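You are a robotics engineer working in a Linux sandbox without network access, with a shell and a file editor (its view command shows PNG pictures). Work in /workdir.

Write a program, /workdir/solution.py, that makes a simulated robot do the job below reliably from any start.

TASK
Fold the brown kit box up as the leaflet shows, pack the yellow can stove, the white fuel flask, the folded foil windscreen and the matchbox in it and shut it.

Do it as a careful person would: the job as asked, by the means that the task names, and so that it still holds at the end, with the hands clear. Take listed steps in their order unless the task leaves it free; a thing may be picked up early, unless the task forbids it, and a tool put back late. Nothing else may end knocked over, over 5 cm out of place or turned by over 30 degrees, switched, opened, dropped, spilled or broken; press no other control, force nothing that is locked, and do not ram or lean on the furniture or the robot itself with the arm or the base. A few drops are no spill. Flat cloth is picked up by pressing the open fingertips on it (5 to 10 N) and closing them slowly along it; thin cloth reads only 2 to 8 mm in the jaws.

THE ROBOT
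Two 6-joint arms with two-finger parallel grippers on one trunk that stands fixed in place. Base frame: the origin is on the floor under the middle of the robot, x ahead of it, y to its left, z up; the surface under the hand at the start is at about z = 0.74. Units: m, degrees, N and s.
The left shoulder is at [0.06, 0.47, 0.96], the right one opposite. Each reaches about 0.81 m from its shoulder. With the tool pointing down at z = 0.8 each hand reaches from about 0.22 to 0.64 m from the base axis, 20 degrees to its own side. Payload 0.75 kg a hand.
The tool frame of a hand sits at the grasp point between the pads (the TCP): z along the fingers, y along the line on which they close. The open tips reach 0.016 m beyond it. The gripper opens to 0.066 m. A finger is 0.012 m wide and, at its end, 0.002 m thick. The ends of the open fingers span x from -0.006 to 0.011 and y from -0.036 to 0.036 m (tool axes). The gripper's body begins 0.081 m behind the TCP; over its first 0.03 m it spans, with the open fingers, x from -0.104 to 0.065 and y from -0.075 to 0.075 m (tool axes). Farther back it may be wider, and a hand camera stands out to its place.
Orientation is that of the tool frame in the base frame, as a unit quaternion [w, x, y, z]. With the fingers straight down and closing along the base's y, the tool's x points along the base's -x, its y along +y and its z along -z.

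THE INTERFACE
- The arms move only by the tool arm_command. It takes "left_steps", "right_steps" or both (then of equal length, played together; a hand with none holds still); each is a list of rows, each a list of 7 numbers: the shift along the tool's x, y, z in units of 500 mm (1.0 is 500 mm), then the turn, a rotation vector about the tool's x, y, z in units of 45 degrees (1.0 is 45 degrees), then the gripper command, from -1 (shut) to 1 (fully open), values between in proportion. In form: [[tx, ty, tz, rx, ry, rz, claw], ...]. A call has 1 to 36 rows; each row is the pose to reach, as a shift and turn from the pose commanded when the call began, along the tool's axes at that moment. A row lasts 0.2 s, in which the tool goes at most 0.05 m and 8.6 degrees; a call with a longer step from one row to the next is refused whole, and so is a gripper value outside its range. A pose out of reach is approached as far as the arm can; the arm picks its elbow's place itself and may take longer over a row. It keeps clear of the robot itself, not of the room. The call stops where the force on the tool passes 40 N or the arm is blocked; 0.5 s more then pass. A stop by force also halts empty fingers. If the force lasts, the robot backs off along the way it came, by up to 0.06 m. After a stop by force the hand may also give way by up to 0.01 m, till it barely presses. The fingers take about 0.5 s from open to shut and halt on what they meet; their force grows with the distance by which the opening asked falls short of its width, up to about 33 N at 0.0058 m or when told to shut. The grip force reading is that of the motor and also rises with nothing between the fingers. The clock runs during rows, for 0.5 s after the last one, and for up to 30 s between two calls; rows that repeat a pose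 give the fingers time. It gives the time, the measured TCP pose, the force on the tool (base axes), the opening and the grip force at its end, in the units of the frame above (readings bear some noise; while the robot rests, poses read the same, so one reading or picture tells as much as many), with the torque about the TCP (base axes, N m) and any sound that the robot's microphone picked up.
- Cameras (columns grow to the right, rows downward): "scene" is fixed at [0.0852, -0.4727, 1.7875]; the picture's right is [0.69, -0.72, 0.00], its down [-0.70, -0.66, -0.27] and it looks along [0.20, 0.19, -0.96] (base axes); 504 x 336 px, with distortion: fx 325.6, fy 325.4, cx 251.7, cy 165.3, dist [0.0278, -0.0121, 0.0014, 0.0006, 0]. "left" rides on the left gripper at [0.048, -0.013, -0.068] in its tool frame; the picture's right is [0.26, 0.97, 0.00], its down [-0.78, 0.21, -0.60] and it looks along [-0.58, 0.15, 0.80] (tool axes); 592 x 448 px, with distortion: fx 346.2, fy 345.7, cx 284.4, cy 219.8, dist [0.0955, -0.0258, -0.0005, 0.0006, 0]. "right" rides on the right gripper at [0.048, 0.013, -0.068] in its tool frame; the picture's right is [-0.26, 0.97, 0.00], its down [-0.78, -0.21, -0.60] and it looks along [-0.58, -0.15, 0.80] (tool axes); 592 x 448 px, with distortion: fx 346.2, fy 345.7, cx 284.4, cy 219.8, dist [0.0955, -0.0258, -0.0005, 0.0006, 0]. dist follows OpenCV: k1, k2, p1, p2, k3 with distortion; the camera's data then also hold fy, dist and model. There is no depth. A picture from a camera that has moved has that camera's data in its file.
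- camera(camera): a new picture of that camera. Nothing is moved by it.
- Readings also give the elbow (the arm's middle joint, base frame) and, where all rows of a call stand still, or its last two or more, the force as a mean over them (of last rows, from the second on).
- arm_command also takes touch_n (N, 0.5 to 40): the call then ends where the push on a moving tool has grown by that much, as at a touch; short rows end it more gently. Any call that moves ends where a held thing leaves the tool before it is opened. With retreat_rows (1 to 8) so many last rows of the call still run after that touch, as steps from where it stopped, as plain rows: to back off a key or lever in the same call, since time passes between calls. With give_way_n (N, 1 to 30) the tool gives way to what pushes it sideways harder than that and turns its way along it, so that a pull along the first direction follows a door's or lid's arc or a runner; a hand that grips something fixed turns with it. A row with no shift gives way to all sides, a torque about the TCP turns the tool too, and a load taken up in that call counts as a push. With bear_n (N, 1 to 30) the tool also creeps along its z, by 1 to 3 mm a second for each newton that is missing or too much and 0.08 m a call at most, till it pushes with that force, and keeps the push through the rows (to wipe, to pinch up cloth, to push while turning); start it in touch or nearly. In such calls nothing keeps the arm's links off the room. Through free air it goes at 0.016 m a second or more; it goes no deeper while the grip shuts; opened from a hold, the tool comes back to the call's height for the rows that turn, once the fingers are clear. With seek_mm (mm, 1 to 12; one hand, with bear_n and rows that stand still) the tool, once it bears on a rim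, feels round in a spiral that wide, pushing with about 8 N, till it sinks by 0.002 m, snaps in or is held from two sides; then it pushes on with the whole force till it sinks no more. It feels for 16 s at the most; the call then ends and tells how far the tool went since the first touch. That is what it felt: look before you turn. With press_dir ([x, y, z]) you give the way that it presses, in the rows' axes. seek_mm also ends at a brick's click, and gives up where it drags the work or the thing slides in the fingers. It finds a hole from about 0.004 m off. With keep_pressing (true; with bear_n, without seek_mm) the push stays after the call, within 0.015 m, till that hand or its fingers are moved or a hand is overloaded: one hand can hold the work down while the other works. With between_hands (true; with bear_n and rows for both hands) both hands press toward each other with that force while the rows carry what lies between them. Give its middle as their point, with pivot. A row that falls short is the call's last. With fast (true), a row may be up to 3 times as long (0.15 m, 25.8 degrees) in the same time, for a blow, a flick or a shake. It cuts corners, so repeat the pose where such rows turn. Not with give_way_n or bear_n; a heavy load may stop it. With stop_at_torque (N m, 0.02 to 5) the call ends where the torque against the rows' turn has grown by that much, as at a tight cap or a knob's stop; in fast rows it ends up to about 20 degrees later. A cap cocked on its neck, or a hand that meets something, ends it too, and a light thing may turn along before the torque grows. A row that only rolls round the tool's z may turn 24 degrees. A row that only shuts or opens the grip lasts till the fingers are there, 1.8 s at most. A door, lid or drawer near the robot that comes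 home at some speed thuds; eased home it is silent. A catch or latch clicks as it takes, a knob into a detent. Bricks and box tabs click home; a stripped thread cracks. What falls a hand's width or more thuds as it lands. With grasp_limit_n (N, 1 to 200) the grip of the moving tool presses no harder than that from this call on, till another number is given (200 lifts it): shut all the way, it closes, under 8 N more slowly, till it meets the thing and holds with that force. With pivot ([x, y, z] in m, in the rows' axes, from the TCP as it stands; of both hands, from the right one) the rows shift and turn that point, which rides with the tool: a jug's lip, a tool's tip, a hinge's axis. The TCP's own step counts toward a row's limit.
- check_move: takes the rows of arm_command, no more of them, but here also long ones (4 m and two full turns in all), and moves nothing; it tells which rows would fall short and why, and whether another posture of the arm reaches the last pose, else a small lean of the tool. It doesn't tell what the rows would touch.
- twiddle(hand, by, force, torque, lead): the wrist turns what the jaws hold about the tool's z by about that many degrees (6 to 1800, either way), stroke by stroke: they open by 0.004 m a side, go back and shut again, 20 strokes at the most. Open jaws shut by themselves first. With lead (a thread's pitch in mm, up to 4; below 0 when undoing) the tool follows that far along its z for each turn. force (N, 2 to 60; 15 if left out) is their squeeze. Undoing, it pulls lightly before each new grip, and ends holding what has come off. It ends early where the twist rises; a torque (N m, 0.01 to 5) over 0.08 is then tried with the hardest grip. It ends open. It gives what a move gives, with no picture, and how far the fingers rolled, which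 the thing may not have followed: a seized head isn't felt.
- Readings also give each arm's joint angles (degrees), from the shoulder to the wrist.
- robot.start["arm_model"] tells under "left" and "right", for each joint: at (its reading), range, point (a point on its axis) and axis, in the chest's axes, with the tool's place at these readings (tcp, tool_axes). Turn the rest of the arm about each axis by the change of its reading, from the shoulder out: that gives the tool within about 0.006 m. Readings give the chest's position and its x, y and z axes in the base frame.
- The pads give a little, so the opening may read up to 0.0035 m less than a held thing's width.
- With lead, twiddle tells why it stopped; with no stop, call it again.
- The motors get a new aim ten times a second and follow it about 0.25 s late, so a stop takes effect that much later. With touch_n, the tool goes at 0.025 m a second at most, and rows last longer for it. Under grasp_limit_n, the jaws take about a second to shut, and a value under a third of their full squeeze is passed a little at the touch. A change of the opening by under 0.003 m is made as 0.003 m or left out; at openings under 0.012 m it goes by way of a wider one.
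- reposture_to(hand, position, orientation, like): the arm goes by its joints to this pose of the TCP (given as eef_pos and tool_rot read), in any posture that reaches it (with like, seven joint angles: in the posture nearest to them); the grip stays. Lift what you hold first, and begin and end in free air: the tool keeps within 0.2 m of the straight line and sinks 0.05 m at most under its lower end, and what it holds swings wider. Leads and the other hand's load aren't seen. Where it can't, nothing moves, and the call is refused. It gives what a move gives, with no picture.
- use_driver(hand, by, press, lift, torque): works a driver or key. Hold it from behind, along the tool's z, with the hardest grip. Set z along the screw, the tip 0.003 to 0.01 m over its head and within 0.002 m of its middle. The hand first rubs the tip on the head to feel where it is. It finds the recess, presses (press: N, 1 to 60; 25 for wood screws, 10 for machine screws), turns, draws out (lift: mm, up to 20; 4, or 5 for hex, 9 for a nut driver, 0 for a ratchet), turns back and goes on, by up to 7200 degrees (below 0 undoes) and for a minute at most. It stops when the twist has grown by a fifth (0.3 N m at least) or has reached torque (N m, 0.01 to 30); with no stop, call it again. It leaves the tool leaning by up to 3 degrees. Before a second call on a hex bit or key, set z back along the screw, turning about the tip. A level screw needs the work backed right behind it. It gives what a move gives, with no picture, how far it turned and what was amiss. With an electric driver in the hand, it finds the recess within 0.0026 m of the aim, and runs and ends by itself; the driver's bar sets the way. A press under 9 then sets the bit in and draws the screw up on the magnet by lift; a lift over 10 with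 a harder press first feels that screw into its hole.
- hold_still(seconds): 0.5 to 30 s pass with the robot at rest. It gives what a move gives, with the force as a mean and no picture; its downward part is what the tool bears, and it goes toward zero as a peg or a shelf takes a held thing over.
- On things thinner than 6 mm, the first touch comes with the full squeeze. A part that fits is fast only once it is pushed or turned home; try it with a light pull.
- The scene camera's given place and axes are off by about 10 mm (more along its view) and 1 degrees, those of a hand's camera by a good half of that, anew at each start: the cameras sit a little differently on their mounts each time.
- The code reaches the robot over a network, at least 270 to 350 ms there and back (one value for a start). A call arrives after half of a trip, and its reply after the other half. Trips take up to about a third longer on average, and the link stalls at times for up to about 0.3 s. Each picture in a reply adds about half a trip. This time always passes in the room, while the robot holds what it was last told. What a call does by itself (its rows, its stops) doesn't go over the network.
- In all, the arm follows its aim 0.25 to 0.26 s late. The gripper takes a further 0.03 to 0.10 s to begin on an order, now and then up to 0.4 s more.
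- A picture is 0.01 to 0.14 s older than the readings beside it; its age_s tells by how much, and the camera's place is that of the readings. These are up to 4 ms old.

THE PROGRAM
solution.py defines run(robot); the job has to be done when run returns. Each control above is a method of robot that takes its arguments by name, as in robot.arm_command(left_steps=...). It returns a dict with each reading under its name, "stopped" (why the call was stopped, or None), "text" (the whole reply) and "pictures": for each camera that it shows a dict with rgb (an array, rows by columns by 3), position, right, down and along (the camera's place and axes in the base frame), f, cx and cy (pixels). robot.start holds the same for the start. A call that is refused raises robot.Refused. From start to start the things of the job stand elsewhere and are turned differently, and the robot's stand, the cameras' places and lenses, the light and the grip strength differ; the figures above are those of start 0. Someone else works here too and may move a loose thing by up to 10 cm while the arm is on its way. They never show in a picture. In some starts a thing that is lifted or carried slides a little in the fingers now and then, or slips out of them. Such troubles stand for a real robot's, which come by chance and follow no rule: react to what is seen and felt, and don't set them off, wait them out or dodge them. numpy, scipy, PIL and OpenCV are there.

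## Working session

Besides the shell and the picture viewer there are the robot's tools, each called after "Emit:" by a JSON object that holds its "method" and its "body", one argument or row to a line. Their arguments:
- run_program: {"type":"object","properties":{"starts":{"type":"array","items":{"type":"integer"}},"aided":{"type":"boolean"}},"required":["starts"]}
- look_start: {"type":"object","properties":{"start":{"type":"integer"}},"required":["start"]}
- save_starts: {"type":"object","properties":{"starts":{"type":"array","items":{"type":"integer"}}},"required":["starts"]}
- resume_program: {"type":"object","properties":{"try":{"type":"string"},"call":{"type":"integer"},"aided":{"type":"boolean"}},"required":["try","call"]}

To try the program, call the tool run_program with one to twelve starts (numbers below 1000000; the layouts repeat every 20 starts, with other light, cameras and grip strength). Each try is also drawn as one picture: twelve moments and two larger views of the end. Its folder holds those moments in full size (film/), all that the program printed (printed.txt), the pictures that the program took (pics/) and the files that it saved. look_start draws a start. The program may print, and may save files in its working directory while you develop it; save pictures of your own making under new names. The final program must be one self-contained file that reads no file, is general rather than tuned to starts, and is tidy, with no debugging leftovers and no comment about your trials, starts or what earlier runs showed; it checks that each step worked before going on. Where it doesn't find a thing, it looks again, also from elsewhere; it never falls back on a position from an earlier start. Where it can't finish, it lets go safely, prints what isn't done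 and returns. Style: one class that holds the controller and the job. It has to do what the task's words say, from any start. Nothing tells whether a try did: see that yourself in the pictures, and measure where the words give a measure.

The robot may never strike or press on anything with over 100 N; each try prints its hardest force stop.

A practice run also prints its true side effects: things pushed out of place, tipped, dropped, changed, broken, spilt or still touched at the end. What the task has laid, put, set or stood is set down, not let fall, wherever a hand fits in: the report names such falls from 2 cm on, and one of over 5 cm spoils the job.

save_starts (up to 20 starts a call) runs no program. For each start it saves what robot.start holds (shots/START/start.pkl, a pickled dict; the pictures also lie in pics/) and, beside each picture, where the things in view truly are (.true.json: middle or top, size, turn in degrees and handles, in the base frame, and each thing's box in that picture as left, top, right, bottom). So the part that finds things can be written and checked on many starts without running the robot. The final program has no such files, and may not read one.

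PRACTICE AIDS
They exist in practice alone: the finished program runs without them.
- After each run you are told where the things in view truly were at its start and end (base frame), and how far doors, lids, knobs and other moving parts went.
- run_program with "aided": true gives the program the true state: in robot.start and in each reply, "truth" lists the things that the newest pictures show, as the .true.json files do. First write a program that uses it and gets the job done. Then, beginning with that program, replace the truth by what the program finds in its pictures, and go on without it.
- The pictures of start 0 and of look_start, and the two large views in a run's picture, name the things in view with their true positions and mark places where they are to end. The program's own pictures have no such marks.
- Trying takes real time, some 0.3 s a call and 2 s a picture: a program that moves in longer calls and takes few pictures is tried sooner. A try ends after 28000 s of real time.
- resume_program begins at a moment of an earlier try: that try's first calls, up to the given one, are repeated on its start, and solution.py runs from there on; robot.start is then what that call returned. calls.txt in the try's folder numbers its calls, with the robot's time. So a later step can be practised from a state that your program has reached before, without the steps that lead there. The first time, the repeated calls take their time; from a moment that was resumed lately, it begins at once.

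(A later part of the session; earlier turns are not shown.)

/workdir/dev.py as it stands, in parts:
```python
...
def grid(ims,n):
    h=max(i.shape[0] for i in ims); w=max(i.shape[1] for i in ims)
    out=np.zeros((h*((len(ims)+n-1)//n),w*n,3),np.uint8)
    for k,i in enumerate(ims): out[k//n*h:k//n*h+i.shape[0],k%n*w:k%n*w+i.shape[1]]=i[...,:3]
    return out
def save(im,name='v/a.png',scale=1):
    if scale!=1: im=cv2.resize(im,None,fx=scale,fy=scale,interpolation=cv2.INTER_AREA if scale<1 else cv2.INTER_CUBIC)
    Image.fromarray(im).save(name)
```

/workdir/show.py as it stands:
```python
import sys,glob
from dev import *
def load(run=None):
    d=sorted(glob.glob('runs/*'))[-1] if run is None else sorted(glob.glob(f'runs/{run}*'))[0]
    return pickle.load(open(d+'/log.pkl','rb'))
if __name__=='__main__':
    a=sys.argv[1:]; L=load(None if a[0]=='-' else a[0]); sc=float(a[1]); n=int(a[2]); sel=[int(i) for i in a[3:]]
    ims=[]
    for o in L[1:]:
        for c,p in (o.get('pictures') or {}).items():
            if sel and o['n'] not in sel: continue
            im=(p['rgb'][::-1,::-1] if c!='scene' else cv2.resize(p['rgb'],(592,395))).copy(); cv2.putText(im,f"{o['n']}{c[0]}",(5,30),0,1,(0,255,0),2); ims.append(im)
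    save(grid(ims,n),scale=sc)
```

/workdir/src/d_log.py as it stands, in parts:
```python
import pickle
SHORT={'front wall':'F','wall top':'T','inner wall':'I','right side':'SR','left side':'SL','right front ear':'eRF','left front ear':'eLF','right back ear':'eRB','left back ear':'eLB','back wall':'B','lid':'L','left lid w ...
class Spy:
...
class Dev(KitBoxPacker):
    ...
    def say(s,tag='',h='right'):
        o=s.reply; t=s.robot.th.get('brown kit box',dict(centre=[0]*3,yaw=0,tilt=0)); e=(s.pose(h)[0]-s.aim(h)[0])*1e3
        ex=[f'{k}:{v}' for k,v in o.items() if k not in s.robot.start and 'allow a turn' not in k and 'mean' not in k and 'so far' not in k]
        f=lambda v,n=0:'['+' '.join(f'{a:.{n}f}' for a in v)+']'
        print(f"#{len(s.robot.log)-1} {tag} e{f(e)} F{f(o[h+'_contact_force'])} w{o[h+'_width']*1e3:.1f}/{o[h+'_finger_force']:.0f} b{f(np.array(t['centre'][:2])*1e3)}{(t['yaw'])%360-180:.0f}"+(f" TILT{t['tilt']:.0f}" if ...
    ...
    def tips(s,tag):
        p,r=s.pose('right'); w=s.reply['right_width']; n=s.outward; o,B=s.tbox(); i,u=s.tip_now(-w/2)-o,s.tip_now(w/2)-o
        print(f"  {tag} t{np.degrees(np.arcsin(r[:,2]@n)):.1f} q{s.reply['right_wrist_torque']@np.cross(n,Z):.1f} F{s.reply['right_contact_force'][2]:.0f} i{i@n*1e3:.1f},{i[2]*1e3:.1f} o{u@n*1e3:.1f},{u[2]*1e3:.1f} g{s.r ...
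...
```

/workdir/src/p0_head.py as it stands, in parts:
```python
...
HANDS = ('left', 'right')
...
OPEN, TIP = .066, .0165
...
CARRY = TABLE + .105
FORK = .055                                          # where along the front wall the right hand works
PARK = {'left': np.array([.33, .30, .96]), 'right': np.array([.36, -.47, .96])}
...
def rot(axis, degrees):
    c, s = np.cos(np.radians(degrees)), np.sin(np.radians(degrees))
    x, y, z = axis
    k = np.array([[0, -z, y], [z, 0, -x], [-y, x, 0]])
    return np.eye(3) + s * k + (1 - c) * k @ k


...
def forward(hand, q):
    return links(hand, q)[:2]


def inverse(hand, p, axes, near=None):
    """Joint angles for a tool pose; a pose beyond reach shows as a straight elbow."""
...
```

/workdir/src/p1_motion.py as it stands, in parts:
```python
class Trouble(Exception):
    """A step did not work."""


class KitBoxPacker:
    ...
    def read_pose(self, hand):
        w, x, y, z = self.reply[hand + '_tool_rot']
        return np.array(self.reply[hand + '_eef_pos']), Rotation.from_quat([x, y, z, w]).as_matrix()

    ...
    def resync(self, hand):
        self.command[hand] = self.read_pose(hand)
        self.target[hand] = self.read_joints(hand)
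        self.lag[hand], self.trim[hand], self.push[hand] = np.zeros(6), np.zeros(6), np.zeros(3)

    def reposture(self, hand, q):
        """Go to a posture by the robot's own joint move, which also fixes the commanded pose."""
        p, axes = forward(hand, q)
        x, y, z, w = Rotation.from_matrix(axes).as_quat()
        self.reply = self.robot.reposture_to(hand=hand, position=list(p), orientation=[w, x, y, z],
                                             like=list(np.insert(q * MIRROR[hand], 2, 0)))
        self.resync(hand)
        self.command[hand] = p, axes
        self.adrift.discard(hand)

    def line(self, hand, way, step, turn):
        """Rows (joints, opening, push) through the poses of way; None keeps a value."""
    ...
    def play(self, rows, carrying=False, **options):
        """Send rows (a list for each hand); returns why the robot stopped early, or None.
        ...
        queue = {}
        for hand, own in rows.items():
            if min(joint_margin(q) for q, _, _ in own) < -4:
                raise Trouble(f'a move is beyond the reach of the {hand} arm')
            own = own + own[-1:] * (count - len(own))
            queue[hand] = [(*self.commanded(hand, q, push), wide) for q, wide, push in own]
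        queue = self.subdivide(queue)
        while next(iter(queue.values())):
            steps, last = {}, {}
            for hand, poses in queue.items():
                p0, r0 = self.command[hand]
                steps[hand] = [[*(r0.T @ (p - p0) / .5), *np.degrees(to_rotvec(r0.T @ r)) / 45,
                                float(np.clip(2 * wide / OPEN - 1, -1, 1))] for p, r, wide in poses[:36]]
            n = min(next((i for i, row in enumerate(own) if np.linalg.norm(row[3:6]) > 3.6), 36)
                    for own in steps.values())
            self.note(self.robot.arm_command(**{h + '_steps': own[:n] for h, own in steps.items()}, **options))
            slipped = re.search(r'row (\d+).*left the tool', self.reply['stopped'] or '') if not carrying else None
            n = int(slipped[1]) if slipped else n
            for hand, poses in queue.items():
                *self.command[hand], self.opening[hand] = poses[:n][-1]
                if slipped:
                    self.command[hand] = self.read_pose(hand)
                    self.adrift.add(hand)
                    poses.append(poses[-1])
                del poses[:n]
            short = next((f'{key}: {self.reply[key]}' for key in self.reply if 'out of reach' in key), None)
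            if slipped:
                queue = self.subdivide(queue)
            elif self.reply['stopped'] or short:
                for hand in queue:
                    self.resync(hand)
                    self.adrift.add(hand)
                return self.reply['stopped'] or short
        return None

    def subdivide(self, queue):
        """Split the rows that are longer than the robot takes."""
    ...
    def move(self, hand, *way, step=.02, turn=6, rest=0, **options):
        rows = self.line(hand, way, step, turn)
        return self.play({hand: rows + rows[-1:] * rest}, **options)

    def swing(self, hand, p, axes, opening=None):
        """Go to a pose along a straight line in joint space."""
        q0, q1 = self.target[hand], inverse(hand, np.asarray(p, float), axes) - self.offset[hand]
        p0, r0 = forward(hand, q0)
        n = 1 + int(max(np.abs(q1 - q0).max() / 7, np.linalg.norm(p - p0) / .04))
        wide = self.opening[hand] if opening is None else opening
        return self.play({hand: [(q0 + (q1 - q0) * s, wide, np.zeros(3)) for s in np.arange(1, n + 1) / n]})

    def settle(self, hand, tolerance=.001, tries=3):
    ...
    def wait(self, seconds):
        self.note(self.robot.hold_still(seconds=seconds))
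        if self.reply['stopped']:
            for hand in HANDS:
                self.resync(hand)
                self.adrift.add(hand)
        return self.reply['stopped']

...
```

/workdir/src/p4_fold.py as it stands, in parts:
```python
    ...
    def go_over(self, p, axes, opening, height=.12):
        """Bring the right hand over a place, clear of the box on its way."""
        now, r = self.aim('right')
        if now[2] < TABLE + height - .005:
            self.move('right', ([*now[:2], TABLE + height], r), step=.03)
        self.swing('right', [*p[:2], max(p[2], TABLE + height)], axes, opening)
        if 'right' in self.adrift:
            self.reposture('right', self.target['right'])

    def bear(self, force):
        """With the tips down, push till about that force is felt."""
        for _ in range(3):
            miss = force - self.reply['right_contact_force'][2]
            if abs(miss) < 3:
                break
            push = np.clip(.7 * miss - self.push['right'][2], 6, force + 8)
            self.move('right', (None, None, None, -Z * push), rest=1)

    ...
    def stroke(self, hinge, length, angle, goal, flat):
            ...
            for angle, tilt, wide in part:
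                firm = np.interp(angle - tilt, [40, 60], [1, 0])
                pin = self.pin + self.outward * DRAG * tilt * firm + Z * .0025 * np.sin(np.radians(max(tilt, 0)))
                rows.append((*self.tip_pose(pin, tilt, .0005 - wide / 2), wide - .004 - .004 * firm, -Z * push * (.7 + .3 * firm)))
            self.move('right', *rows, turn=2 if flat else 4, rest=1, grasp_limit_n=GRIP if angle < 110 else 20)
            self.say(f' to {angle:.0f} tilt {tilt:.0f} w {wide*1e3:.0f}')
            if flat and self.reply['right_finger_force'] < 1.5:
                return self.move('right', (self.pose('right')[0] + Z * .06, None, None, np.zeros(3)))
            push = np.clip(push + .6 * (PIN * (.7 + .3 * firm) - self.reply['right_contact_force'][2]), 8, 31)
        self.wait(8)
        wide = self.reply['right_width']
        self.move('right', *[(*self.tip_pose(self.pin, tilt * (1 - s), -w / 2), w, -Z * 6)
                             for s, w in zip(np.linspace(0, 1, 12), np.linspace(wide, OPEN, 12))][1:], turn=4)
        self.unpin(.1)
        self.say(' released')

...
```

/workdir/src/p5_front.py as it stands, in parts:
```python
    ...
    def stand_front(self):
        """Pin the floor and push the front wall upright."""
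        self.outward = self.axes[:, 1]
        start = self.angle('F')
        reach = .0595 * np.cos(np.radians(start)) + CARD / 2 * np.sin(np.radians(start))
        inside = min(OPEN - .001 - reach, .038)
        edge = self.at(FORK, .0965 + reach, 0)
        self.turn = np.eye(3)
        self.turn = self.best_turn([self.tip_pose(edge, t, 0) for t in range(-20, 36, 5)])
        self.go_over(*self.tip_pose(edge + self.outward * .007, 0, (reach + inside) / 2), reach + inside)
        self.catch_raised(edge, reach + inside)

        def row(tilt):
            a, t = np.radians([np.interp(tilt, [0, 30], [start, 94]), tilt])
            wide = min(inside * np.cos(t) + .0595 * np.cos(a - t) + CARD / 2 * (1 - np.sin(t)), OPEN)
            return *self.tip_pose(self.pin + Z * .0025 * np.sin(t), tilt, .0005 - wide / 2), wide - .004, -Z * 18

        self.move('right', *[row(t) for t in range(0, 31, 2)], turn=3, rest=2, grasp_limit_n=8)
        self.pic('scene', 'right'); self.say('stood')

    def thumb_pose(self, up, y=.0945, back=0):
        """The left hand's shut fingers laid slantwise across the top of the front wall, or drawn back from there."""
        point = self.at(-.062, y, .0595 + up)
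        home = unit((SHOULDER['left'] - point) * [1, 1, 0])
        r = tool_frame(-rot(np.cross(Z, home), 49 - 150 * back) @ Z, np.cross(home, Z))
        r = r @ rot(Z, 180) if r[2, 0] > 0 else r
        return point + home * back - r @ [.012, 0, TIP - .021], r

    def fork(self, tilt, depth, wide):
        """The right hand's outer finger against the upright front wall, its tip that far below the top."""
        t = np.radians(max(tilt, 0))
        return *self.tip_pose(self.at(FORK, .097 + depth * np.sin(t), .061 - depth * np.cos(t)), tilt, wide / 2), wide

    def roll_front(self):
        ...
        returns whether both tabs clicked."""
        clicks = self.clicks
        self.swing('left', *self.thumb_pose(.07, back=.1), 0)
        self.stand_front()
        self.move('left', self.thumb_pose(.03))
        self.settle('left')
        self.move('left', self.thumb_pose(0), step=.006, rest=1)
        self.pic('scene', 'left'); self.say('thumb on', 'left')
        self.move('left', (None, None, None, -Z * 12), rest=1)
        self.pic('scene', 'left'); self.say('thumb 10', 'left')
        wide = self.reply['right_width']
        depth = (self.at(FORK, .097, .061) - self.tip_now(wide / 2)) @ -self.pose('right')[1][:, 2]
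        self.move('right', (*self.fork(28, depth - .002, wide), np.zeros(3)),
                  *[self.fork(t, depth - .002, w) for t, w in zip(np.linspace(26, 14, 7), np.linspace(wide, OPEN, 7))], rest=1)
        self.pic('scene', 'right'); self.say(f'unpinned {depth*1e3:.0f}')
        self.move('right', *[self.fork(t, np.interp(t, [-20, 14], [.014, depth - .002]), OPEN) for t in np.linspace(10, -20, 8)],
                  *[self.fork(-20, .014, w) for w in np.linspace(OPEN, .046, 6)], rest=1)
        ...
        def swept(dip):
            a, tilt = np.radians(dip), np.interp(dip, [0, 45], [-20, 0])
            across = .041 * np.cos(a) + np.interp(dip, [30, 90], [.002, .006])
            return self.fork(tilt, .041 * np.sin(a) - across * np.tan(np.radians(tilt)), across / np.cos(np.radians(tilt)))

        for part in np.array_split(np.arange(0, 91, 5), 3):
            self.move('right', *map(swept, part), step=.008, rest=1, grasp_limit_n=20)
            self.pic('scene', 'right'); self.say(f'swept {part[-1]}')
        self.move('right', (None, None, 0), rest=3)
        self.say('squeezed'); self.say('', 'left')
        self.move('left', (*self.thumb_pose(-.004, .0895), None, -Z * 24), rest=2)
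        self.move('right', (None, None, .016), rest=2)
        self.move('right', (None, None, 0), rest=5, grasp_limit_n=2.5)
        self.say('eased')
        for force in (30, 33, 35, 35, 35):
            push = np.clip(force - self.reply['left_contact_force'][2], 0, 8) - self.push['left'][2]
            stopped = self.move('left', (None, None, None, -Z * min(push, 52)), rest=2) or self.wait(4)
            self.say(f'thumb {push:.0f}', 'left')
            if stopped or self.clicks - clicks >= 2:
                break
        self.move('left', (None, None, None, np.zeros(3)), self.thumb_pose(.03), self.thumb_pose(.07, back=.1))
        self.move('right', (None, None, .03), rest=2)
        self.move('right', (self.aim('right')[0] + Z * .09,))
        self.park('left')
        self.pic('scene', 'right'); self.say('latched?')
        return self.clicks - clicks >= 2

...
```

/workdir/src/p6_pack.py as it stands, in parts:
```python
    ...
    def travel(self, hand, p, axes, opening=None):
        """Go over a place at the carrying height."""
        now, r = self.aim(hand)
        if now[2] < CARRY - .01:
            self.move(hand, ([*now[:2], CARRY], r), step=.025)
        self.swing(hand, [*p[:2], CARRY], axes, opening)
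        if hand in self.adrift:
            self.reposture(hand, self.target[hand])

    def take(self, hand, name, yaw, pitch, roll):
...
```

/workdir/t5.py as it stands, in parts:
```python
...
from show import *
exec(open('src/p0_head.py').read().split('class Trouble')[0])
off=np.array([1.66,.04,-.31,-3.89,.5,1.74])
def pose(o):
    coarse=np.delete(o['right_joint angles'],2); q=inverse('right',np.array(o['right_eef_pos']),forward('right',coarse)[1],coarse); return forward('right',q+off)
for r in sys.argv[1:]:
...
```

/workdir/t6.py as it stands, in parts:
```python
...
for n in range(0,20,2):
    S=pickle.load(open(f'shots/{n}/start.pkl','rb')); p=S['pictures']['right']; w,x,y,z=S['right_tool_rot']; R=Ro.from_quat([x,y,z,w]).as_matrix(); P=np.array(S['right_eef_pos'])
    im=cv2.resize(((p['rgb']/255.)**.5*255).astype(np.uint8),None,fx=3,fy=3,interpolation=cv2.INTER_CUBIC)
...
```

View /workdir/runs/097_start17/film.png

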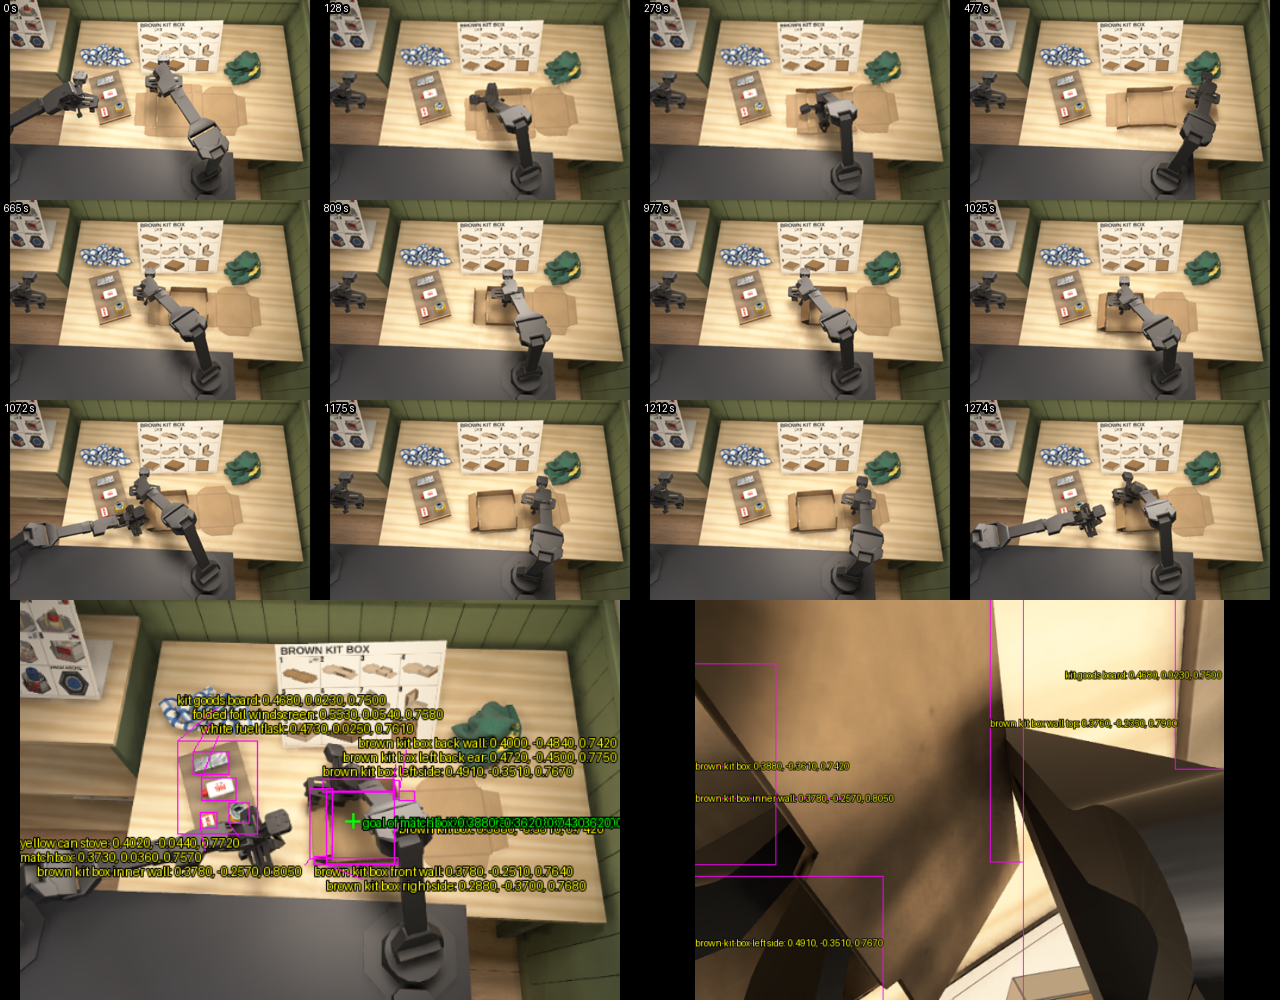

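```bash
cd /workdir && cat > side.py <<'E'
# side view (box Y,Z) of lid chain + right fingers: python3 side.py run calls...
import sys; from show import *
exec(open('src/p0_head.py').read().split('class Trouble')[0])
L=load(None if sys.argv[1]=='-' else sys.argv[1]); sel=list(map(int,sys.argv[2:])); th={}; ims=[]; rd=None
for o in L:
    for t in o.get('truth') or []: th[t['name'][14:] if t['name'].startswith('brown') else t['name']]=t
    if 'right_eef_pos' in o: rd=o
    if o['n'] in sel:
        b=th['']; B=rot(Z,b['yaw']-180); c=np.array([*b['centre'][:2],.74]); a=lambda k:np.radians(th[k]['now'])
        im=np.full((420,560,3),255,np.uint8); P=lambda y,z:(int(280+y*2000),int(410-z*2000))
        def chain(p,d,segs):
            f=0
            for k,l in segs:
                f+=a(k); q=p+l*np.array([d*np.cos(f),np.sin(f)]); cv2.line(im,P(*p),P(*q),(150,90,30),5); p=q
        cv2.line(im,P(-.0965,.0015),P(.0965,.0015),(150,90,30),5)
        chain(np.array([-.0965,.0015]),-1,[('back wall',.053),('lid',.1825),('lid flap',.0455)]); chain(np.array([.0965,.0015]),1,[('front wall',.053),('wall top',.0065),('inner wall',.05)])
        q=np.delete(rd['right_joint angles'],2); q=inverse('right',np.array(rd['right_eef_pos']),forward('right',q)[1],q)+o['snap']['offset']['right']; p,r=forward('right',q); w=rd['right_width']
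        for s in(-1,1):
            pts=[((p+r@[0,s*(w/2+y),z]-c)@B)[1:] for y,z in((0,TIP),(.002,TIP),(.016,-.05),(.004,-.05))]
            cv2.polylines(im,[np.array([P(*x) for x in pts])],True,(0,0,0),1)
        cv2.putText(im,f"{o['n']} B{th['back wall']['now']:.0f} L{th['lid']['now']:.0f} fl{th['lid flap']['now']:.0f}",(5,25),0,.8,(0,120,0),2); ims.append(im)
save(grid(ims,3),scale=.65)
E
python3 side.py 097_start6 1189 1192 1195 1201 1203 1205
```

```text
(no output)
```

View /workdir/v/a.png

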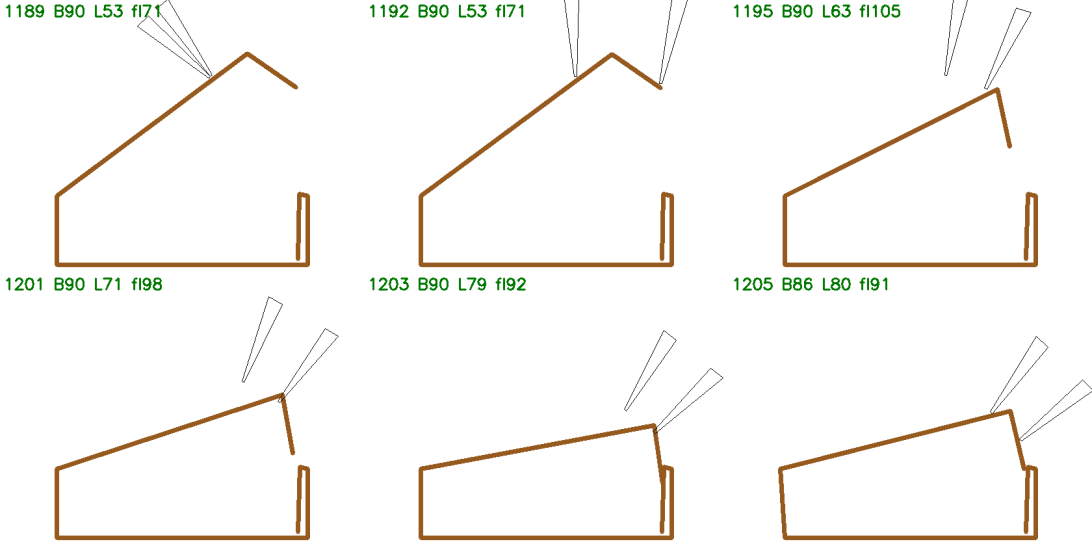

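```bash
cd /workdir && python3 - <<'E'
from show import *
L=load('097_start6')
for o in L[1186:1206]:
    T={t['name'][14:]:t for t in o.get('truth') or [] if t['name'].startswith('brown')}
    print(o['n'],o['call'],o.get('right_eef_pos'),o.get('right_width'),[(k,T[k]['now'],T[k]['centre'][1:]) for k in('back wall','lid','lid flap') if k in T])
E
python3 show.py 097_start6 0.7 3 1191 1192 1194 1195 1201
```

```text
1186 arm_command [0.3738, -0.302, 0.9048] 0.0 [('back wall', 90.5, [-0.372, 0.768]), ('lid', 38.6, [-0.314, 0.866]), ('lid flap', 71.1, [-0.236, 0.929])]
1187 camera None None [('lid', 38.6, [-0.314, 0.866]), ('lid flap', 71.1, [-0.236, 0.929])]
1188 arm_command [0.3742, -0.2647, 0.8924] 0.0 [('lid', 52.8, [-0.299, 0.849]), ('lid flap', 71.0, [-0.207, 0.891])]
1189 camera None None [('back wall', 90.5, [-0.372, 0.768]), ('lid', 52.8, [-0.299, 0.849]), ('lid flap', 71.0, [-0.207, 0.891])]
1190 arm_command [0.3752, -0.2149, 0.8979] 0.0637 [('back wall', 90.5, [-0.372, 0.768]), ('lid', 53.1, [-0.298, 0.849]), ('lid flap', 70.9, [-0.207, 0.891])]
1191 camera None None [('lid', 53.1, [-0.298, 0.849]), ('lid flap', 70.9, [-0.207, 0.891])]
1192 camera None None [('lid', 53.0, [-0.298, 0.849]), ('lid flap', 70.9, [-0.207, 0.891])]
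1193 arm_command [0.3749, -0.2233, 0.8956] 0.0304 [('lid', 62.8, [-0.303, 0.845]), ('lid flap', 104.6, [-0.22, 0.875])]
1194 camera None None [('lid', 62.8, [-0.303, 0.845]), ('lid flap', 104.6, [-0.22, 0.875])]
1195 camera None None [('lid', 62.8, [-0.303, 0.845]), ('lid flap', 104.6, [-0.22, 0.875])]
1196 arm_command [0.3752, -0.2235, 0.8957] 0.0298 [('lid', 62.6, [-0.304, 0.846]), ('lid flap', 104.3, [-0.221, 0.876])]
1197 arm_command [0.3753, -0.2233, 0.8956] 0.0298 [('lid', 62.6, [-0.304, 0.846]), ('lid flap', 103.4, [-0.22, 0.876])]
1198 arm_command [0.3756, -0.2234, 0.8955] 0.0298 [('lid', 62.7, [-0.304, 0.845]), ('lid flap', 102.0, [-0.22, 0.876])]
1199 camera None None [('lid', 62.7, [-0.304, 0.845]), ('lid flap', 102.0, [-0.22, 0.876])]
1200 arm_command [0.3754, -0.209, 0.8657] 0.0298 [('lid', 71.4, [-0.3, 0.831]), ('lid flap', 98.5, [-0.21, 0.846])]
1201 camera None None [('lid', 71.4, [-0.3, 0.831]), ('lid flap', 98.4, [-0.21, 0.846])]
1202 arm_command [0.3743, -0.2006, 0.8411] 0.0262 [('lid', 78.9, [-0.299, 0.818]), ('lid flap', 92.7, [-0.206, 0.819])]
1203 camera None None [('lid', 79.0, [-0.299, 0.818]), ('lid flap', 92.3, [-0.206, 0.819])]
1204 arm_command [0.3748, -0.1986, 0.8363] 0.0285 [('lid', 79.5, [-0.299, 0.817]), ('lid flap', 90.9, [-0.206, 0.817])]
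1205 camera None None [('back wall', 86.5, [-0.387, 0.768]), ('lid', 79.5, [-0.299, 0.817]), ('lid flap', 90.9, [-0.206, 0.817])]
```

View /workdir/v/a.png

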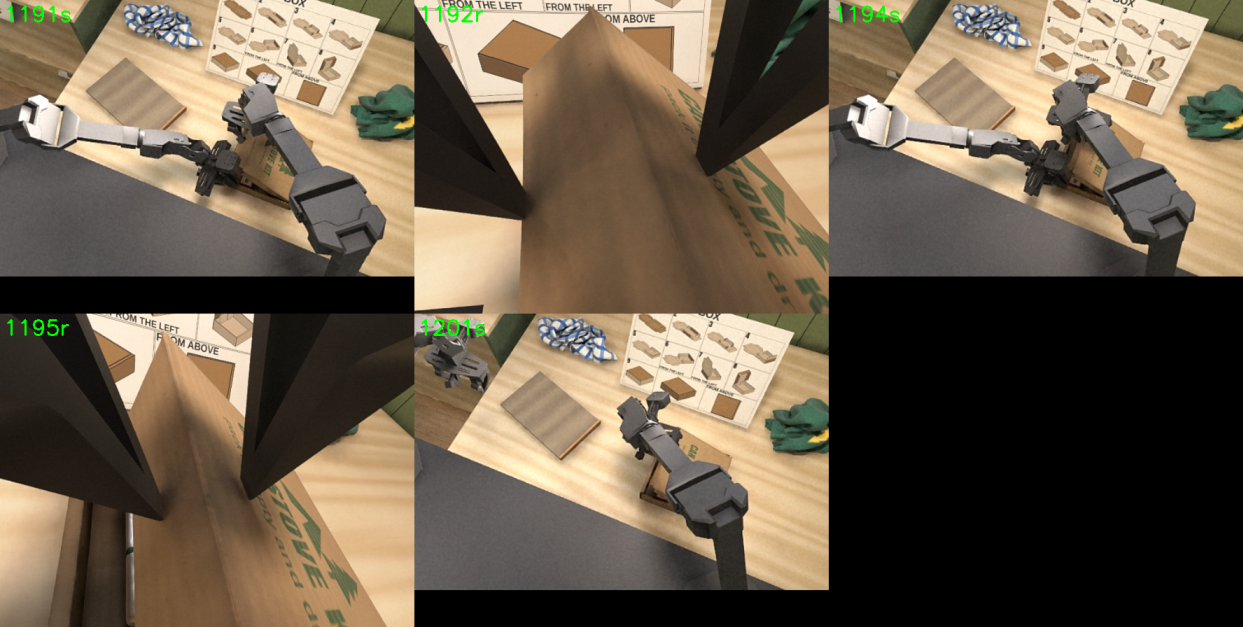

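```bash
cd /workdir
grep -n "down\|gripped\| set \|latched\|heard" runs/097_start12/out.txt | cut -c1-130 | tail -32; python3 - <<'E'
from show import *
L=load('097_start12'); last={}
for o in L:
    for t in o.get('truth') or []:
        if not t['name'].startswith('brown'):
            k=(np.round(t['centre'],2).tolist(),round(t['yaw']/5))
            if last.get(t['name'])!=k: print(o['n'],t['name'][-8:],t['centre'],t['yaw'],t.get('tilt')); last[t['name']]=k
    if o.get('stopped') or any('out of reach' in k for k in o): print('   ',o['n'],(o.get('stopped') or '')[:80],[o[k] for k in o if 'out of reach' in k])
E
```

```text
138:#699 latched? e[-3 3 -5] F[-0 -0 -5] w29.7/0 b[372 -275]-1 F=52 T=38 I=80 eRF=86 eLF=86  
155:#757 latched? e[-0 0 -3] F[2 0 -5] w30.0/0 b[369 -272]-4 F=52 T=38 I=81 eRF=86  
174:#838 latched? e[4 2 4] F[0 -0 -5] w30.3/0 b[364 -259]-15 F=52 T=38 I=79 SL=88 eRF=86  
194:#954 thumb 46 e[-13 4 -14] F[-2 6 36] w0.0/21 b[373 -265]-10 TILT3 T=80 I=100   heard:click, click
195:#960 latched? e[2 4 6] F[0 -0 -4] w30.0/0 b[377 -269]-7 T=78  
270:#1308 down e[0 -0 -2] F[-5 4 3] w66.0/0 b[429 -385]1  F~93 z1 
271:#1309 gripped e[1 -1 -3] F[-4 4 2] w38.7/4 b[429 -385]1  F~93 z1 
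272:#1316 set e[-1 0 -3] F[-4 8 4] w38.7/5 b[429 -385]1  F~93 z1 
273:#1335 down e[0 -0 2] F[-1 -2 3] w66.0/0 b[429 -385]1   
274:#1336 gripped e[0 -1 -0] F[-2 -2 3] w38.7/4 b[429 -385]1   
275:#1343 set e[-1 2 -0] F[-5 -1 2] w38.7/4 b[429 -385]1   
276:#1359 down e[-2 -1 -1] F[-11 8 4] w65.7/0 b[429 -383]1  F~94 z1 
277:#1360 gripped e[-1 -2 -2] F[-1 2 2] w45.6/7 b[429 -383]1  F~94 z1 
278:#1368 set e[-1 -1 -2] F[-4 8 10] w45.6/7 b[429 -383]1   
279:#1385 down e[1 1 0] F[-1 -2 3] w65.7/0 b[429 -383]1  F~94 z1 
280:#1386 gripped e[-0 0 -2] F[0 1 4] w45.6/6 b[429 -383]1  F~94 z1 
281:#1390 set e[-0 0 0] F[0 0 3] w45.6/7 b[429 -383]1  F~94 z1 
282:#1407 down e[1 -1 1] F[-9 11 4] w65.4/0 b[429 -383]1  F~94 z1 
283:#1408 gripped e[4 -3 3] F[4 -2 2] w0.0/2 b[429 -383]1  F~94 z1 
284:#1426 down e[4 -4 15] F[-4 4 4] w66.0/0 b[429 -383]1  F~94 z1 
285:#1427 gripped e[4 -3 10] F[-1 1 1] w0.6/0 b[429 -383]1  F~94 z1 
286:#1445 down e[1 -2 0] F[-11 11 5] w65.4/0 b[429 -383]1  F~94 z1 
287:#1446 gripped e[4 -2 4] F[-0 0 3] w0.0/0 b[429 -383]1  F~94 z1 
0 an stove [0.599, 0.075, 0.772] -105.0 0
0 el flask [0.501, 0.06, 0.761] -105.0 0
0 ndscreen [0.419, 0.083, 0.758] -105.0 0
0 matchbox [0.576, -0.007, 0.757] -15.0 0
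0 ds board [0.506, 0.059, 0.75] -105.0 0Traceback (most recent call last):
  File "<stdin>", line 6, in <module>
KeyError: 'yaw'
```

```bash
cd /workdir && sed -n '120,195p' runs/097_start12/out.txt | cut -c1-125 | grep -v "thumb on\|over e\| e\[.*\] F\[.*\] w0.0/[0-9]* b\[[0-9 -]*\][0-9-]*  *$" ; python3 - <<'E'
from show import *
L=load('097_start12'); last={}
for o in L:
    for t in o.get('truth') or []:
        if not t['name'].startswith('brown') and 'yaw' in t:
            k=(np.round(t['centre'],2).tolist(),round(t['yaw']/5))
            if last.get(t['name'])!=k and o['n']>1370: print(o['n'],t['name'][-8:],t['centre'],t['yaw'],t.get('tilt'))
            last[t['name']]=k
    if o.get('stopped') or any('out of reach' in k for k in o): print('   ',o['n'],(o.get('stopped') or '')[:80],[o[k] for k in o if 'out of reach' in k])
E
```

```text
#654 stood e[-3 3 -1] F[2 5 20] w45.0/0 b[377 -285]0 F=89 eRF=89  
#664 thumb 10 e[1 -3 4] F[2 -9 13] w0.0/19 b[377 -285]0 I=101  
#667 unpinned 38 e[-1 2 -3] F[-1 -0 -5] w66.0/1 b[377 -278]0 T=5 I=116 SR=83  
#673 swept 30 e[-2 2 -2] F[6 8 0] w36.6/6 b[373 -280]-2 T=7 I=121 SL=84  
#676 swept 60 e[-0 1 5] F[-11 -8 14] w29.4/17 b[374 -278]-2 T=25 I=122 SR=86 SL=86  
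#679 swept 90 e[1 2 3] F[-4 -3 10] w14.1/16 b[375 -275]-1 TILT4 F=91 T=54 SR=88 SL=88 B=-3  
#680 squeezed e[1 6 1] F[-1 -1 5] w8.4/26 b[375 -275]-2 TILT3 T=58  
#680  e[-0 2 -7] F[3 -4 9] w0.0/19 b[375 -275]-2 TILT3   
#683 eased e[1 5 1] F[-4 -3 -0] w8.7/13 b[374 -275]-2 T=62 I=118  
#687 thumb 32 e[-1 4 -5] F[0 0 33] w0.0/19 b[373 -274]-2 T=64 I=116  
#689 thumb 34 e[-1 5 -5] F[3 -5 35] w0.0/19 b[373 -274]-2 T=67 I=113  
#691 thumb 34 e[-1 5 -6] F[3 -5 35] w0.0/19 b[373 -273]-2 T=71 I=109  
#693 thumb 34 e[-2 5 -7] F[6 -12 34] w0.0/19 b[372 -273]-2 T=77 I=103  
#699 latched? e[-3 3 -5] F[-0 -0 -5] w29.7/0 b[372 -275]-1 F=52 T=38 I=80 eRF=86 eLF=86  
#712 stood e[-2 -0 -1] F[4 4 18] w48.0/7 b[372 -277]-1 F=90 T=28 I=84 eRF=90  
#725 unpinned 35 e[-1 3 -2] F[-2 -0 -3] w66.0/0 b[366 -274]-6 F=82 T=40 I=89 SR=89 SL=89  
#731 swept 30 e[-2 -0 -0] F[4 4 2] w37.8/1 b[360 -276]-9 T=41 I=92  
#734 swept 60 e[-0 1 -2] F[-6 -6 3] w23.4/1 b[360 -272]-9 TILT5 F=89 T=53 I=109  
#737 swept 90 e[1 -1 1] F[-7 -6 7] w9.9/19 b[360 -268]-10 TILT3 F=90 T=60 I=119  
#738 squeezed e[1 0 1] F[-5 -6 6] w9.9/15 b[361 -267]-9 TILT2   
#738  e[-9 0 -11] F[-0 -3 9] w0.0/20 b[361 -267]-9 TILT2   
#741 eased e[2 1 0] F[3 2 1] w12.9/4 b[362 -266]-9 T=70 I=106  
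#757 latched? e[-0 0 -3] F[2 0 -5] w30.0/0 b[369 -272]-4 F=52 T=38 I=81 eRF=86  
#792 stood e[-4 3 -1] F[2 6 18] w47.1/6 b[378 -281]-1 F=87 T=28 I=86 eRF=89  
#805 unpinned 36 e[-0 4 -1] F[0 2 -4] w63.6/1 b[353 -266]-20 F=82 T=30 I=100  
#812 swept 30 e[-1 -1 1] F[-2 -0 -3] w35.4/4 b[351 -265]-22 F=83 T=36  
#815 swept 60 e[5 2 9] F[-8 -6 4] w23.4/0 b[357 -261]-20 F=89 T=49 I=111  
#818 swept 90 e[8 1 11] F[-7 -7 6] w11.1/16 b[364 -261]-16 F=90 T=60 I=120  
#819 squeezed e[7 1 11] F[-6 -4 5] w11.1/16 b[365 -261]-16   
#822 eased e[8 2 11] F[4 2 1] w14.4/2 b[366 -260]-15 T=58 I=116  
#826 thumb 40 e[-10 7 -18] F[3 -7 30] w0.0/20 b[365 -259]-15 T=60 I=113  
#828 thumb 45 e[-10 9 -18] F[3 -2 35] w0.0/20 b[365 -258]-15 SR=88  
#838 latched? e[4 2 4] F[0 -0 -5] w30.3/0 b[364 -259]-15 F=52 T=38 I=79 SL=88 eRF=86  
#918 stood e[-3 4 -1] F[4 6 15] w46.5/6 b[381 -282]-3 F=88 T=27 I=85 eRF=89  
#931 unpinned 37 e[-0 5 -2] F[-1 1 -4] w66.0/1 b[374 -276]-9 F=81 T=38 I=91 SR=89 SL=89 eRB=83  
#937 swept 30 e[-1 0 0] F[5 4 3] w38.4/2 b[368 -277]-12 I=93  
#941 swept 60 e[1 3 1] F[-5 -3 -2] w24.6/1 b[368 -267]-13 F=88 T=52 I=107  
#944 swept 90 e[4 4 7] F[-9 -6 2] w9.3/14 b[375 -268]-10 F=90 T=59 I=120  
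#945 squeezed e[3 5 7] F[-8 -5 1] w8.7/26 b[376 -268]-10   
#948 eased e[3 6 6] F[2 1 0] w12.3/2 b[377 -267]-8 T=66 I=110  
#950 thumb 32 e[-13 1 -12] F[3 -10 20] w0.0/20 b[375 -267]-9 TILT2 T=74 I=106  
#952 thumb 40 e[-13 4 -13] F[-3 6 29] w0.0/20 b[373 -267]-10 TILT3 T=77 I=103  
#954 thumb 46 e[-13 4 -14] F[-2 6 36] w0.0/21 b[373 -265]-10 TILT3 T=80 I=100   heard:click, click
#960 latched? e[2 4 6] F[0 -0 -4] w30.0/0 b[377 -269]-7 T=78  
    116 stopped in row 11 (right hand): the force on the tool passed its limit at 40 N ( []
    151 stopped in row 4 (right hand): the held thing left the tool; the commanded pose  []
    182 stopped in row 4 (right hand): the held thing left the tool; the commanded pose  []
    462 stopped in row 2 (right hand): the force on the tool passed its limit at 46 N (t []
    476 stopped in row 4 (right hand): the held thing left the tool; the commanded pose  []
    588 stopped in row 2 (right hand): the force on the tool passed its limit at 46 N (t []
    809 stopped in row 8 (right hand): the held thing left the tool; the commanded pose  []
    849 stopped in row 5 (right hand): the force on the tool passed its limit at 40 N (t []
    938 stopped in row 7 (right hand): the held thing left the tool; the commanded pose  []
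1387 el flask [0.297, -0.036, 0.835] -92.0 0
1388 el flask [0.469, -0.42, 0.838] -180.0 1
1389 el flask [0.468, -0.421, 0.773] 180.0 1
1390 el flask [0.467, -0.421, 0.757] 180.0 1
1408 matchbox [0.573, -0.024, 0.757] -17.0 0
1446 matchbox [0.57, -0.039, 0.757] -19.0 0
```

```bash
cd /workdir && python3 - <<'E'
s=open('src/p1_motion.py').read()
a=s.index("            slipped = re.search"); b=s.index("        return None\n\n    def subdivide")
s=s[:a]+'''            stopped = self.reply['stopped']
            slipped = stopped and not carrying and re.search(r'row (\\d+).*left the tool', stopped)
            n = int(slipped[1]) if slipped else n
            for hand, poses in queue.items():
                *self.command[hand], self.opening[hand] = poses[:n][-1]
                del poses[:n]
            if slipped:
                left = 1 + len(next(iter(queue.values())))
                for hand in HANDS:
                    queue[hand] = ([(*self.command[hand], self.opening[hand])] * left + queue.get(hand, []))[-left:]
                    self.command[hand] = self.read_pose(hand)
                    self.adrift.add(hand)
                queue = self.subdivide(queue)
            elif stopped or any('out of reach' in key for key in self.reply):
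                self.recover(HANDS if stopped else queue)
                return stopped or 'out of reach'
'''+s[b:]
s=s.replace("            steps, last = {}, {}\n","            steps = {}\n")
s=s.replace("""        if self.reply['stopped']:
            for hand in HANDS:
                self.resync(hand)
                self.adrift.add(hand)
""","""        if self.reply['stopped']:
            self.recover(HANDS)
""")
s=s.replace('''    def reposture(self''','''    def recover(self, hands):
        """After a stop the robot holds the hands about where they are."""
        for hand in hands:
            self.resync(hand)
            self.adrift.add(hand)

    def reposture(self''')
s=s.replace('''        return self.play({hand: [(q0 + (q1 - q0) * s, wide, np.zeros(3)) for s in np.arange(1, n + 1) / n]})
''','''        stopped = self.play({hand: [(q0 + (q1 - q0) * s, wide, np.zeros(3)) for s in np.arange(1, n + 1) / n]})
        if hand in self.adrift:
            self.reposture(hand, q1)
        return stopped
''')
open('src/p1_motion.py','w').write(s)
s=open('src/p4_fold.py').read()
s=s.replace("""        if 'right' in self.adrift:
            self.reposture('right', self.target['right'])
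""","")
s=s.replace("self.push['right'][2], 6, force + 8)","self.push['right'][2], 6, force + 5)").replace("[2]), 8, 31)","[2]), 8, 27)")
open('src/p4_fold.py','w').write(s)
s=open('src/p6_pack.py').read()
s=s.replace("""        if hand in self.adrift:
            self.reposture(hand, self.target[hand])
""","")
open('src/p6_pack.py','w').write(s)
s=open('src/p5_front.py').read()
s=s.replace("""turn=3, rest=2, grasp_limit_n=8)
""","""turn=3, rest=2, grasp_limit_n=8)
        self.move('right', (None, None, self.reply['right_width']), rest=1)
""")
s=s.replace("-Z * 12), rest=1)","-Z * 16), rest=1)")
a=s.index("        self.move('left', (*self.thumb_pose(-.004"); b=s.index("        self.move('left', (None, None, None, np.zeros(3)), self.thumb_pose(.03)")
s=s[:a]+'''        self.move('left', (*self.thumb_pose(-.004, .0895), None, -Z * 25), rest=2)
        self.say('thumb 25', 'left')
        self.move('right', (None, None, .016), rest=2)
        self.move('right', (None, None, 0), rest=5, grasp_limit_n=5)
        self.say('eased')
        for down in (8, 12, 16, 20, 20, 20, 20, 20):
            push = np.clip(34 - self.reply['left_contact_force'][2], 0, 7) - self.push['left'][2]
            stopped = (self.move('left', (None, None, None, -Z * min(push, 52)), rest=1)
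                       or self.move('right', (None, None, None, -Z * down), rest=1) or self.wait(4))
            self.say(f'thumb {push:.0f}', 'left'); self.say()
            if stopped or self.clicks - clicks >= 2:
                break
        self.move('right', (None, None, None, np.zeros(3)))
'''+s[b:]
s=s.replace("across = .041 * np.cos(a)","across = .039 * np.cos(a)").replace("self.fork(tilt, .041 * np.sin(a)","self.fork(tilt, .039 * np.sin(a)")
open('src/p5_front.py','w').write(s)
E
python3 - <<'E'
from show import *
L=load('097_start12')
for n in (116,462,588,849):
    for o in L[n-3:n+1]: print(o['n'],o['call'],o.get('args'),o.get('right_eef_pos'),o.get('right_contact_force'),o.get('right_width'))
    print()
E
grep -n "^#11[0-9]\|^#4[56][0-9]\|^#58[0-9]\|^#59[0-9]\|^#8[45][0-9]" runs/097_start12/out.txt | cut -c1-150
```

```text
113 arm_command {'grasp_limit_n': 10} [0.5337, -0.3267, 0.7692] [5.1, 2.7, 28.0] 0.0555
114 arm_command {'grasp_limit_n': 10} [0.5321, -0.3245, 0.7728] [3.3, -1.5, 22.5] 0.0495
115 hold_still {'seconds': 8} [0.5318, -0.3246, 0.7728] [3.3, -1.3, 22.0] 0.0498
116 arm_command {} [0.5358, -0.3242, 0.7689] [4.7, 2.0, 3.6] 0.06

459 arm_command {'grasp_limit_n': 10} [0.4234, -0.2187, 0.7679] [6.1, 4.0, 26.5] 0.0537
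460 arm_command {'grasp_limit_n': 10} [0.4224, -0.2243, 0.7708] [-3.9, -0.3, 37.9] 0.0525
461 hold_still {'seconds': 8} [0.4225, -0.2243, 0.7706] [-4.5, -2.4, 38.5] 0.0522
462 arm_command {} [0.4221, -0.2212, 0.7741] [-2.1, 0.3, 0.1] 0.057

585 arm_command {'grasp_limit_n': 10} [0.4222, -0.2712, 0.7681] [1.2, 4.0, 22.4] 0.0552
586 arm_command {'grasp_limit_n': 10} [0.4215, -0.2776, 0.7717] [-5.3, -0.8, 35.3] 0.0546
587 hold_still {'seconds': 8} [0.4217, -0.2776, 0.7716] [-4.5, -0.6, 36.2] 0.0543
588 arm_command {} [0.4214, -0.2745, 0.7749] [-1.3, 0.8, 2.1] 0.0579

846 arm_command {} [0.2955, -0.4991, 0.7579] [-5.9, -1.0, 21.1] 0.0
847 arm_command {} [0.2955, -0.4991, 0.7579] [-5.5, -0.1, 21.2] 0.0
848 arm_command {} [0.2955, -0.4991, 0.7579] [-4.6, 1.0, 21.2] 0.0
849 arm_command {} [0.3176, -0.5047, 0.7583] [5.0, 0.2, 1.7] 0.0099

10:#111  to 0 tilt -0 w 58 e[1 -0 -0] F[12 3 22] w57.3/8 b[420 -386]-3 SL=7  
11:#112  to 20 tilt 13 w 58 e[-2 -0 -1] F[13 3 21] w56.4/10 b[419 -386]-3 SL=21  
12:#113  to 35 tilt 27 w 57 e[-4 -1 -2] F[5 3 28] w55.5/8 b[419 -386]-3 SL=36  
13:#114  to 49 tilt 40 w 57 e[-1 -0 -2] F[3 -2 22] w49.5/7 b[419 -386]-3 SL=45  
14:#117  released e[2 1 3] F[1 1 -5] w66.0/0 b[411 -386]-2 SL=21  
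80:#457  to 0 tilt -1 w 56 e[-0 1 -1] F[6 6 25] w55.2/9 b[420 -392]-3 I=2  
81:#458  to 11 tilt 9 w 56 e[-1 -1 -1] F[9 6 20] w54.3/10 b[420 -392]-3 T=3 I=10  
82:#459  to 30 tilt 26 w 55 e[-1 -5 -1] F[6 4 26] w53.7/8 b[420 -392]-3 T=10 I=20  
83:#460  to 45 tilt 40 w 55 e[-0 -7 -1] F[-4 -0 38] w52.5/9 b[420 -392]-3 T=7 I=36  
84:#463  released e[3 -3 1] F[0 -1 -5] w65.7/0 b[421 -393]-3 I=20  
111:#584  to 33 tilt 13 w 63 e[-3 -1 -1] F[4 3 17] w61.2/8 b[423 -389]-3 F=30  
112:#585  to 47 tilt 27 w 62 e[-2 -1 -2] F[1 4 22] w55.2/7 b[423 -389]-3 F=42 SR=84  
113:#586  to 62 tilt 40 w 61 e[-2 -3 -2] F[-5 -1 35] w54.6/9 b[423 -389]-3 F=55 SR=83 eRF=82 eLF=83  
114:#589  released e[2 -1 0] F[-0 -1 -5] w65.4/0 b[423 -391]-3 F=29 eRF=79 eLF=81  
175:#850 slid e[-1 -1 1] F[-6 3 2] w0.0/0 b[383 -265]-11   
224:#1110  to 0 tilt -1 w 48 e[1 -0 0] F[12 -4 22] w47.4/9 b[417 -370]-2 wL=3  
225:#1111  to 11 tilt 9 w 48 e[-1 -0 -0] F[14 -3 21] w47.1/8 b[417 -370]-2 wL=12  
226:#1112  to 30 tilt 26 w 48 e[-7 1 -4] F[2 -4 27] w38.4/0 b[417 -370]-2 wL=7  
227:#1124 slid e[3 11 0] F[2 5 14] w0.0/20 b[425 -381]-1  F~94 z1 
228:#1142  to 0 tilt -1 w 48 e[1 -0 0] F[11 -5 20] w47.4/9 b[423 -381]-2 wL=9  
229:#1143  to 16 tilt 9 w 48 e[-1 0 -1] F[12 -4 20] w47.1/10 b[423 -381]-2 wL=18  
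230:#1144  to 36 tilt 26 w 47 e[-4 0 -2] F[8 -4 26] w45.9/10 b[423 -381]-2 wL=36  
231:#1145  to 51 tilt 39 w 47 e[-2 0 -1] F[1 2 26] w42.0/10 b[423 -381]-2 wL=46  
232:#1148  released e[-1 -1 -6] F[0 -0 -6] w66.0/0 b[421 -378]-2 wL=24  
233:#1160  to 43 tilt 12 w 60 e[-3 1 -1] F[8 -3 20] w58.2/9 b[420 -377]-3 wL=42 F~93 z1 
234:#1161  to 63 tilt 24 w 55 e[-4 2 -2] F[7 -4 17] w51.3/7 b[420 -377]-3 wL=60 F~93 z1 
235:#1162  to 83 tilt 36 w 49 e[1 2 -1] F[10 -1 15] w42.9/1 b[420 -377]-3 wL=78 F~93 z1 
236:#1163  to 102 tilt 39 w 38 e[3 1 2] F[8 1 18] w40.2/9 b[419 -377]-3 wL=94 F~93 z1 
237:#1164  to 122 tilt 42 w 26 e[0 1 -2] F[4 1 28] w18.6/0 b[415 -374]-6 wL=108  
238:#1165  to 137 tilt 42 w 18 e[1 1 -1] F[9 -0 17] w12.9/0 b[415 -374]-6 wL=115  
239:#1166  to 151 tilt 42 w 15 e[0 1 -1] F[7 1 18] w8.4/0 b[415 -374]-6 wL=121  
240:#1169  released e[-4 -0 -5] F[-1 -0 -5] w66.0/0 b[414 -374]-6 wL=70 F~93 z1 
241:#1178 slid e[-7 -3 0] F[-11 3 18] w0.0/17 b[432 -385]-3  F~94 z1 
242:#1190  to 90 tilt 25 w 51 e[-1 2 -1] F[8 -3 8] w46.8/0 b[430 -383]-4 wL=87  
243:#1191  to 110 tilt 42 w 43 e[-0 1 -1] F[4 1 22] w36.9/0 b[429 -383]-4 wL=111  
244:#1192  to 130 tilt 42 w 29 e[0 1 -1] F[7 -0 17] w24.0/0 b[429 -383]-4 wL=129  
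245:#1193  to 150 tilt 42 w 21 e[1 1 -0] F[6 -1 15] w16.2/0 b[428 -383]-4 wL=146  
246:#1194  to 165 tilt 42 w 14 e[2 1 -0] F[5 1 21] w9.9/22 b[428 -383]-4 wL=158  
247:#1197  released e[-2 -1 -6] F[-1 0 -4] w65.7/0 b[428 -383]-4 wL=94  
```

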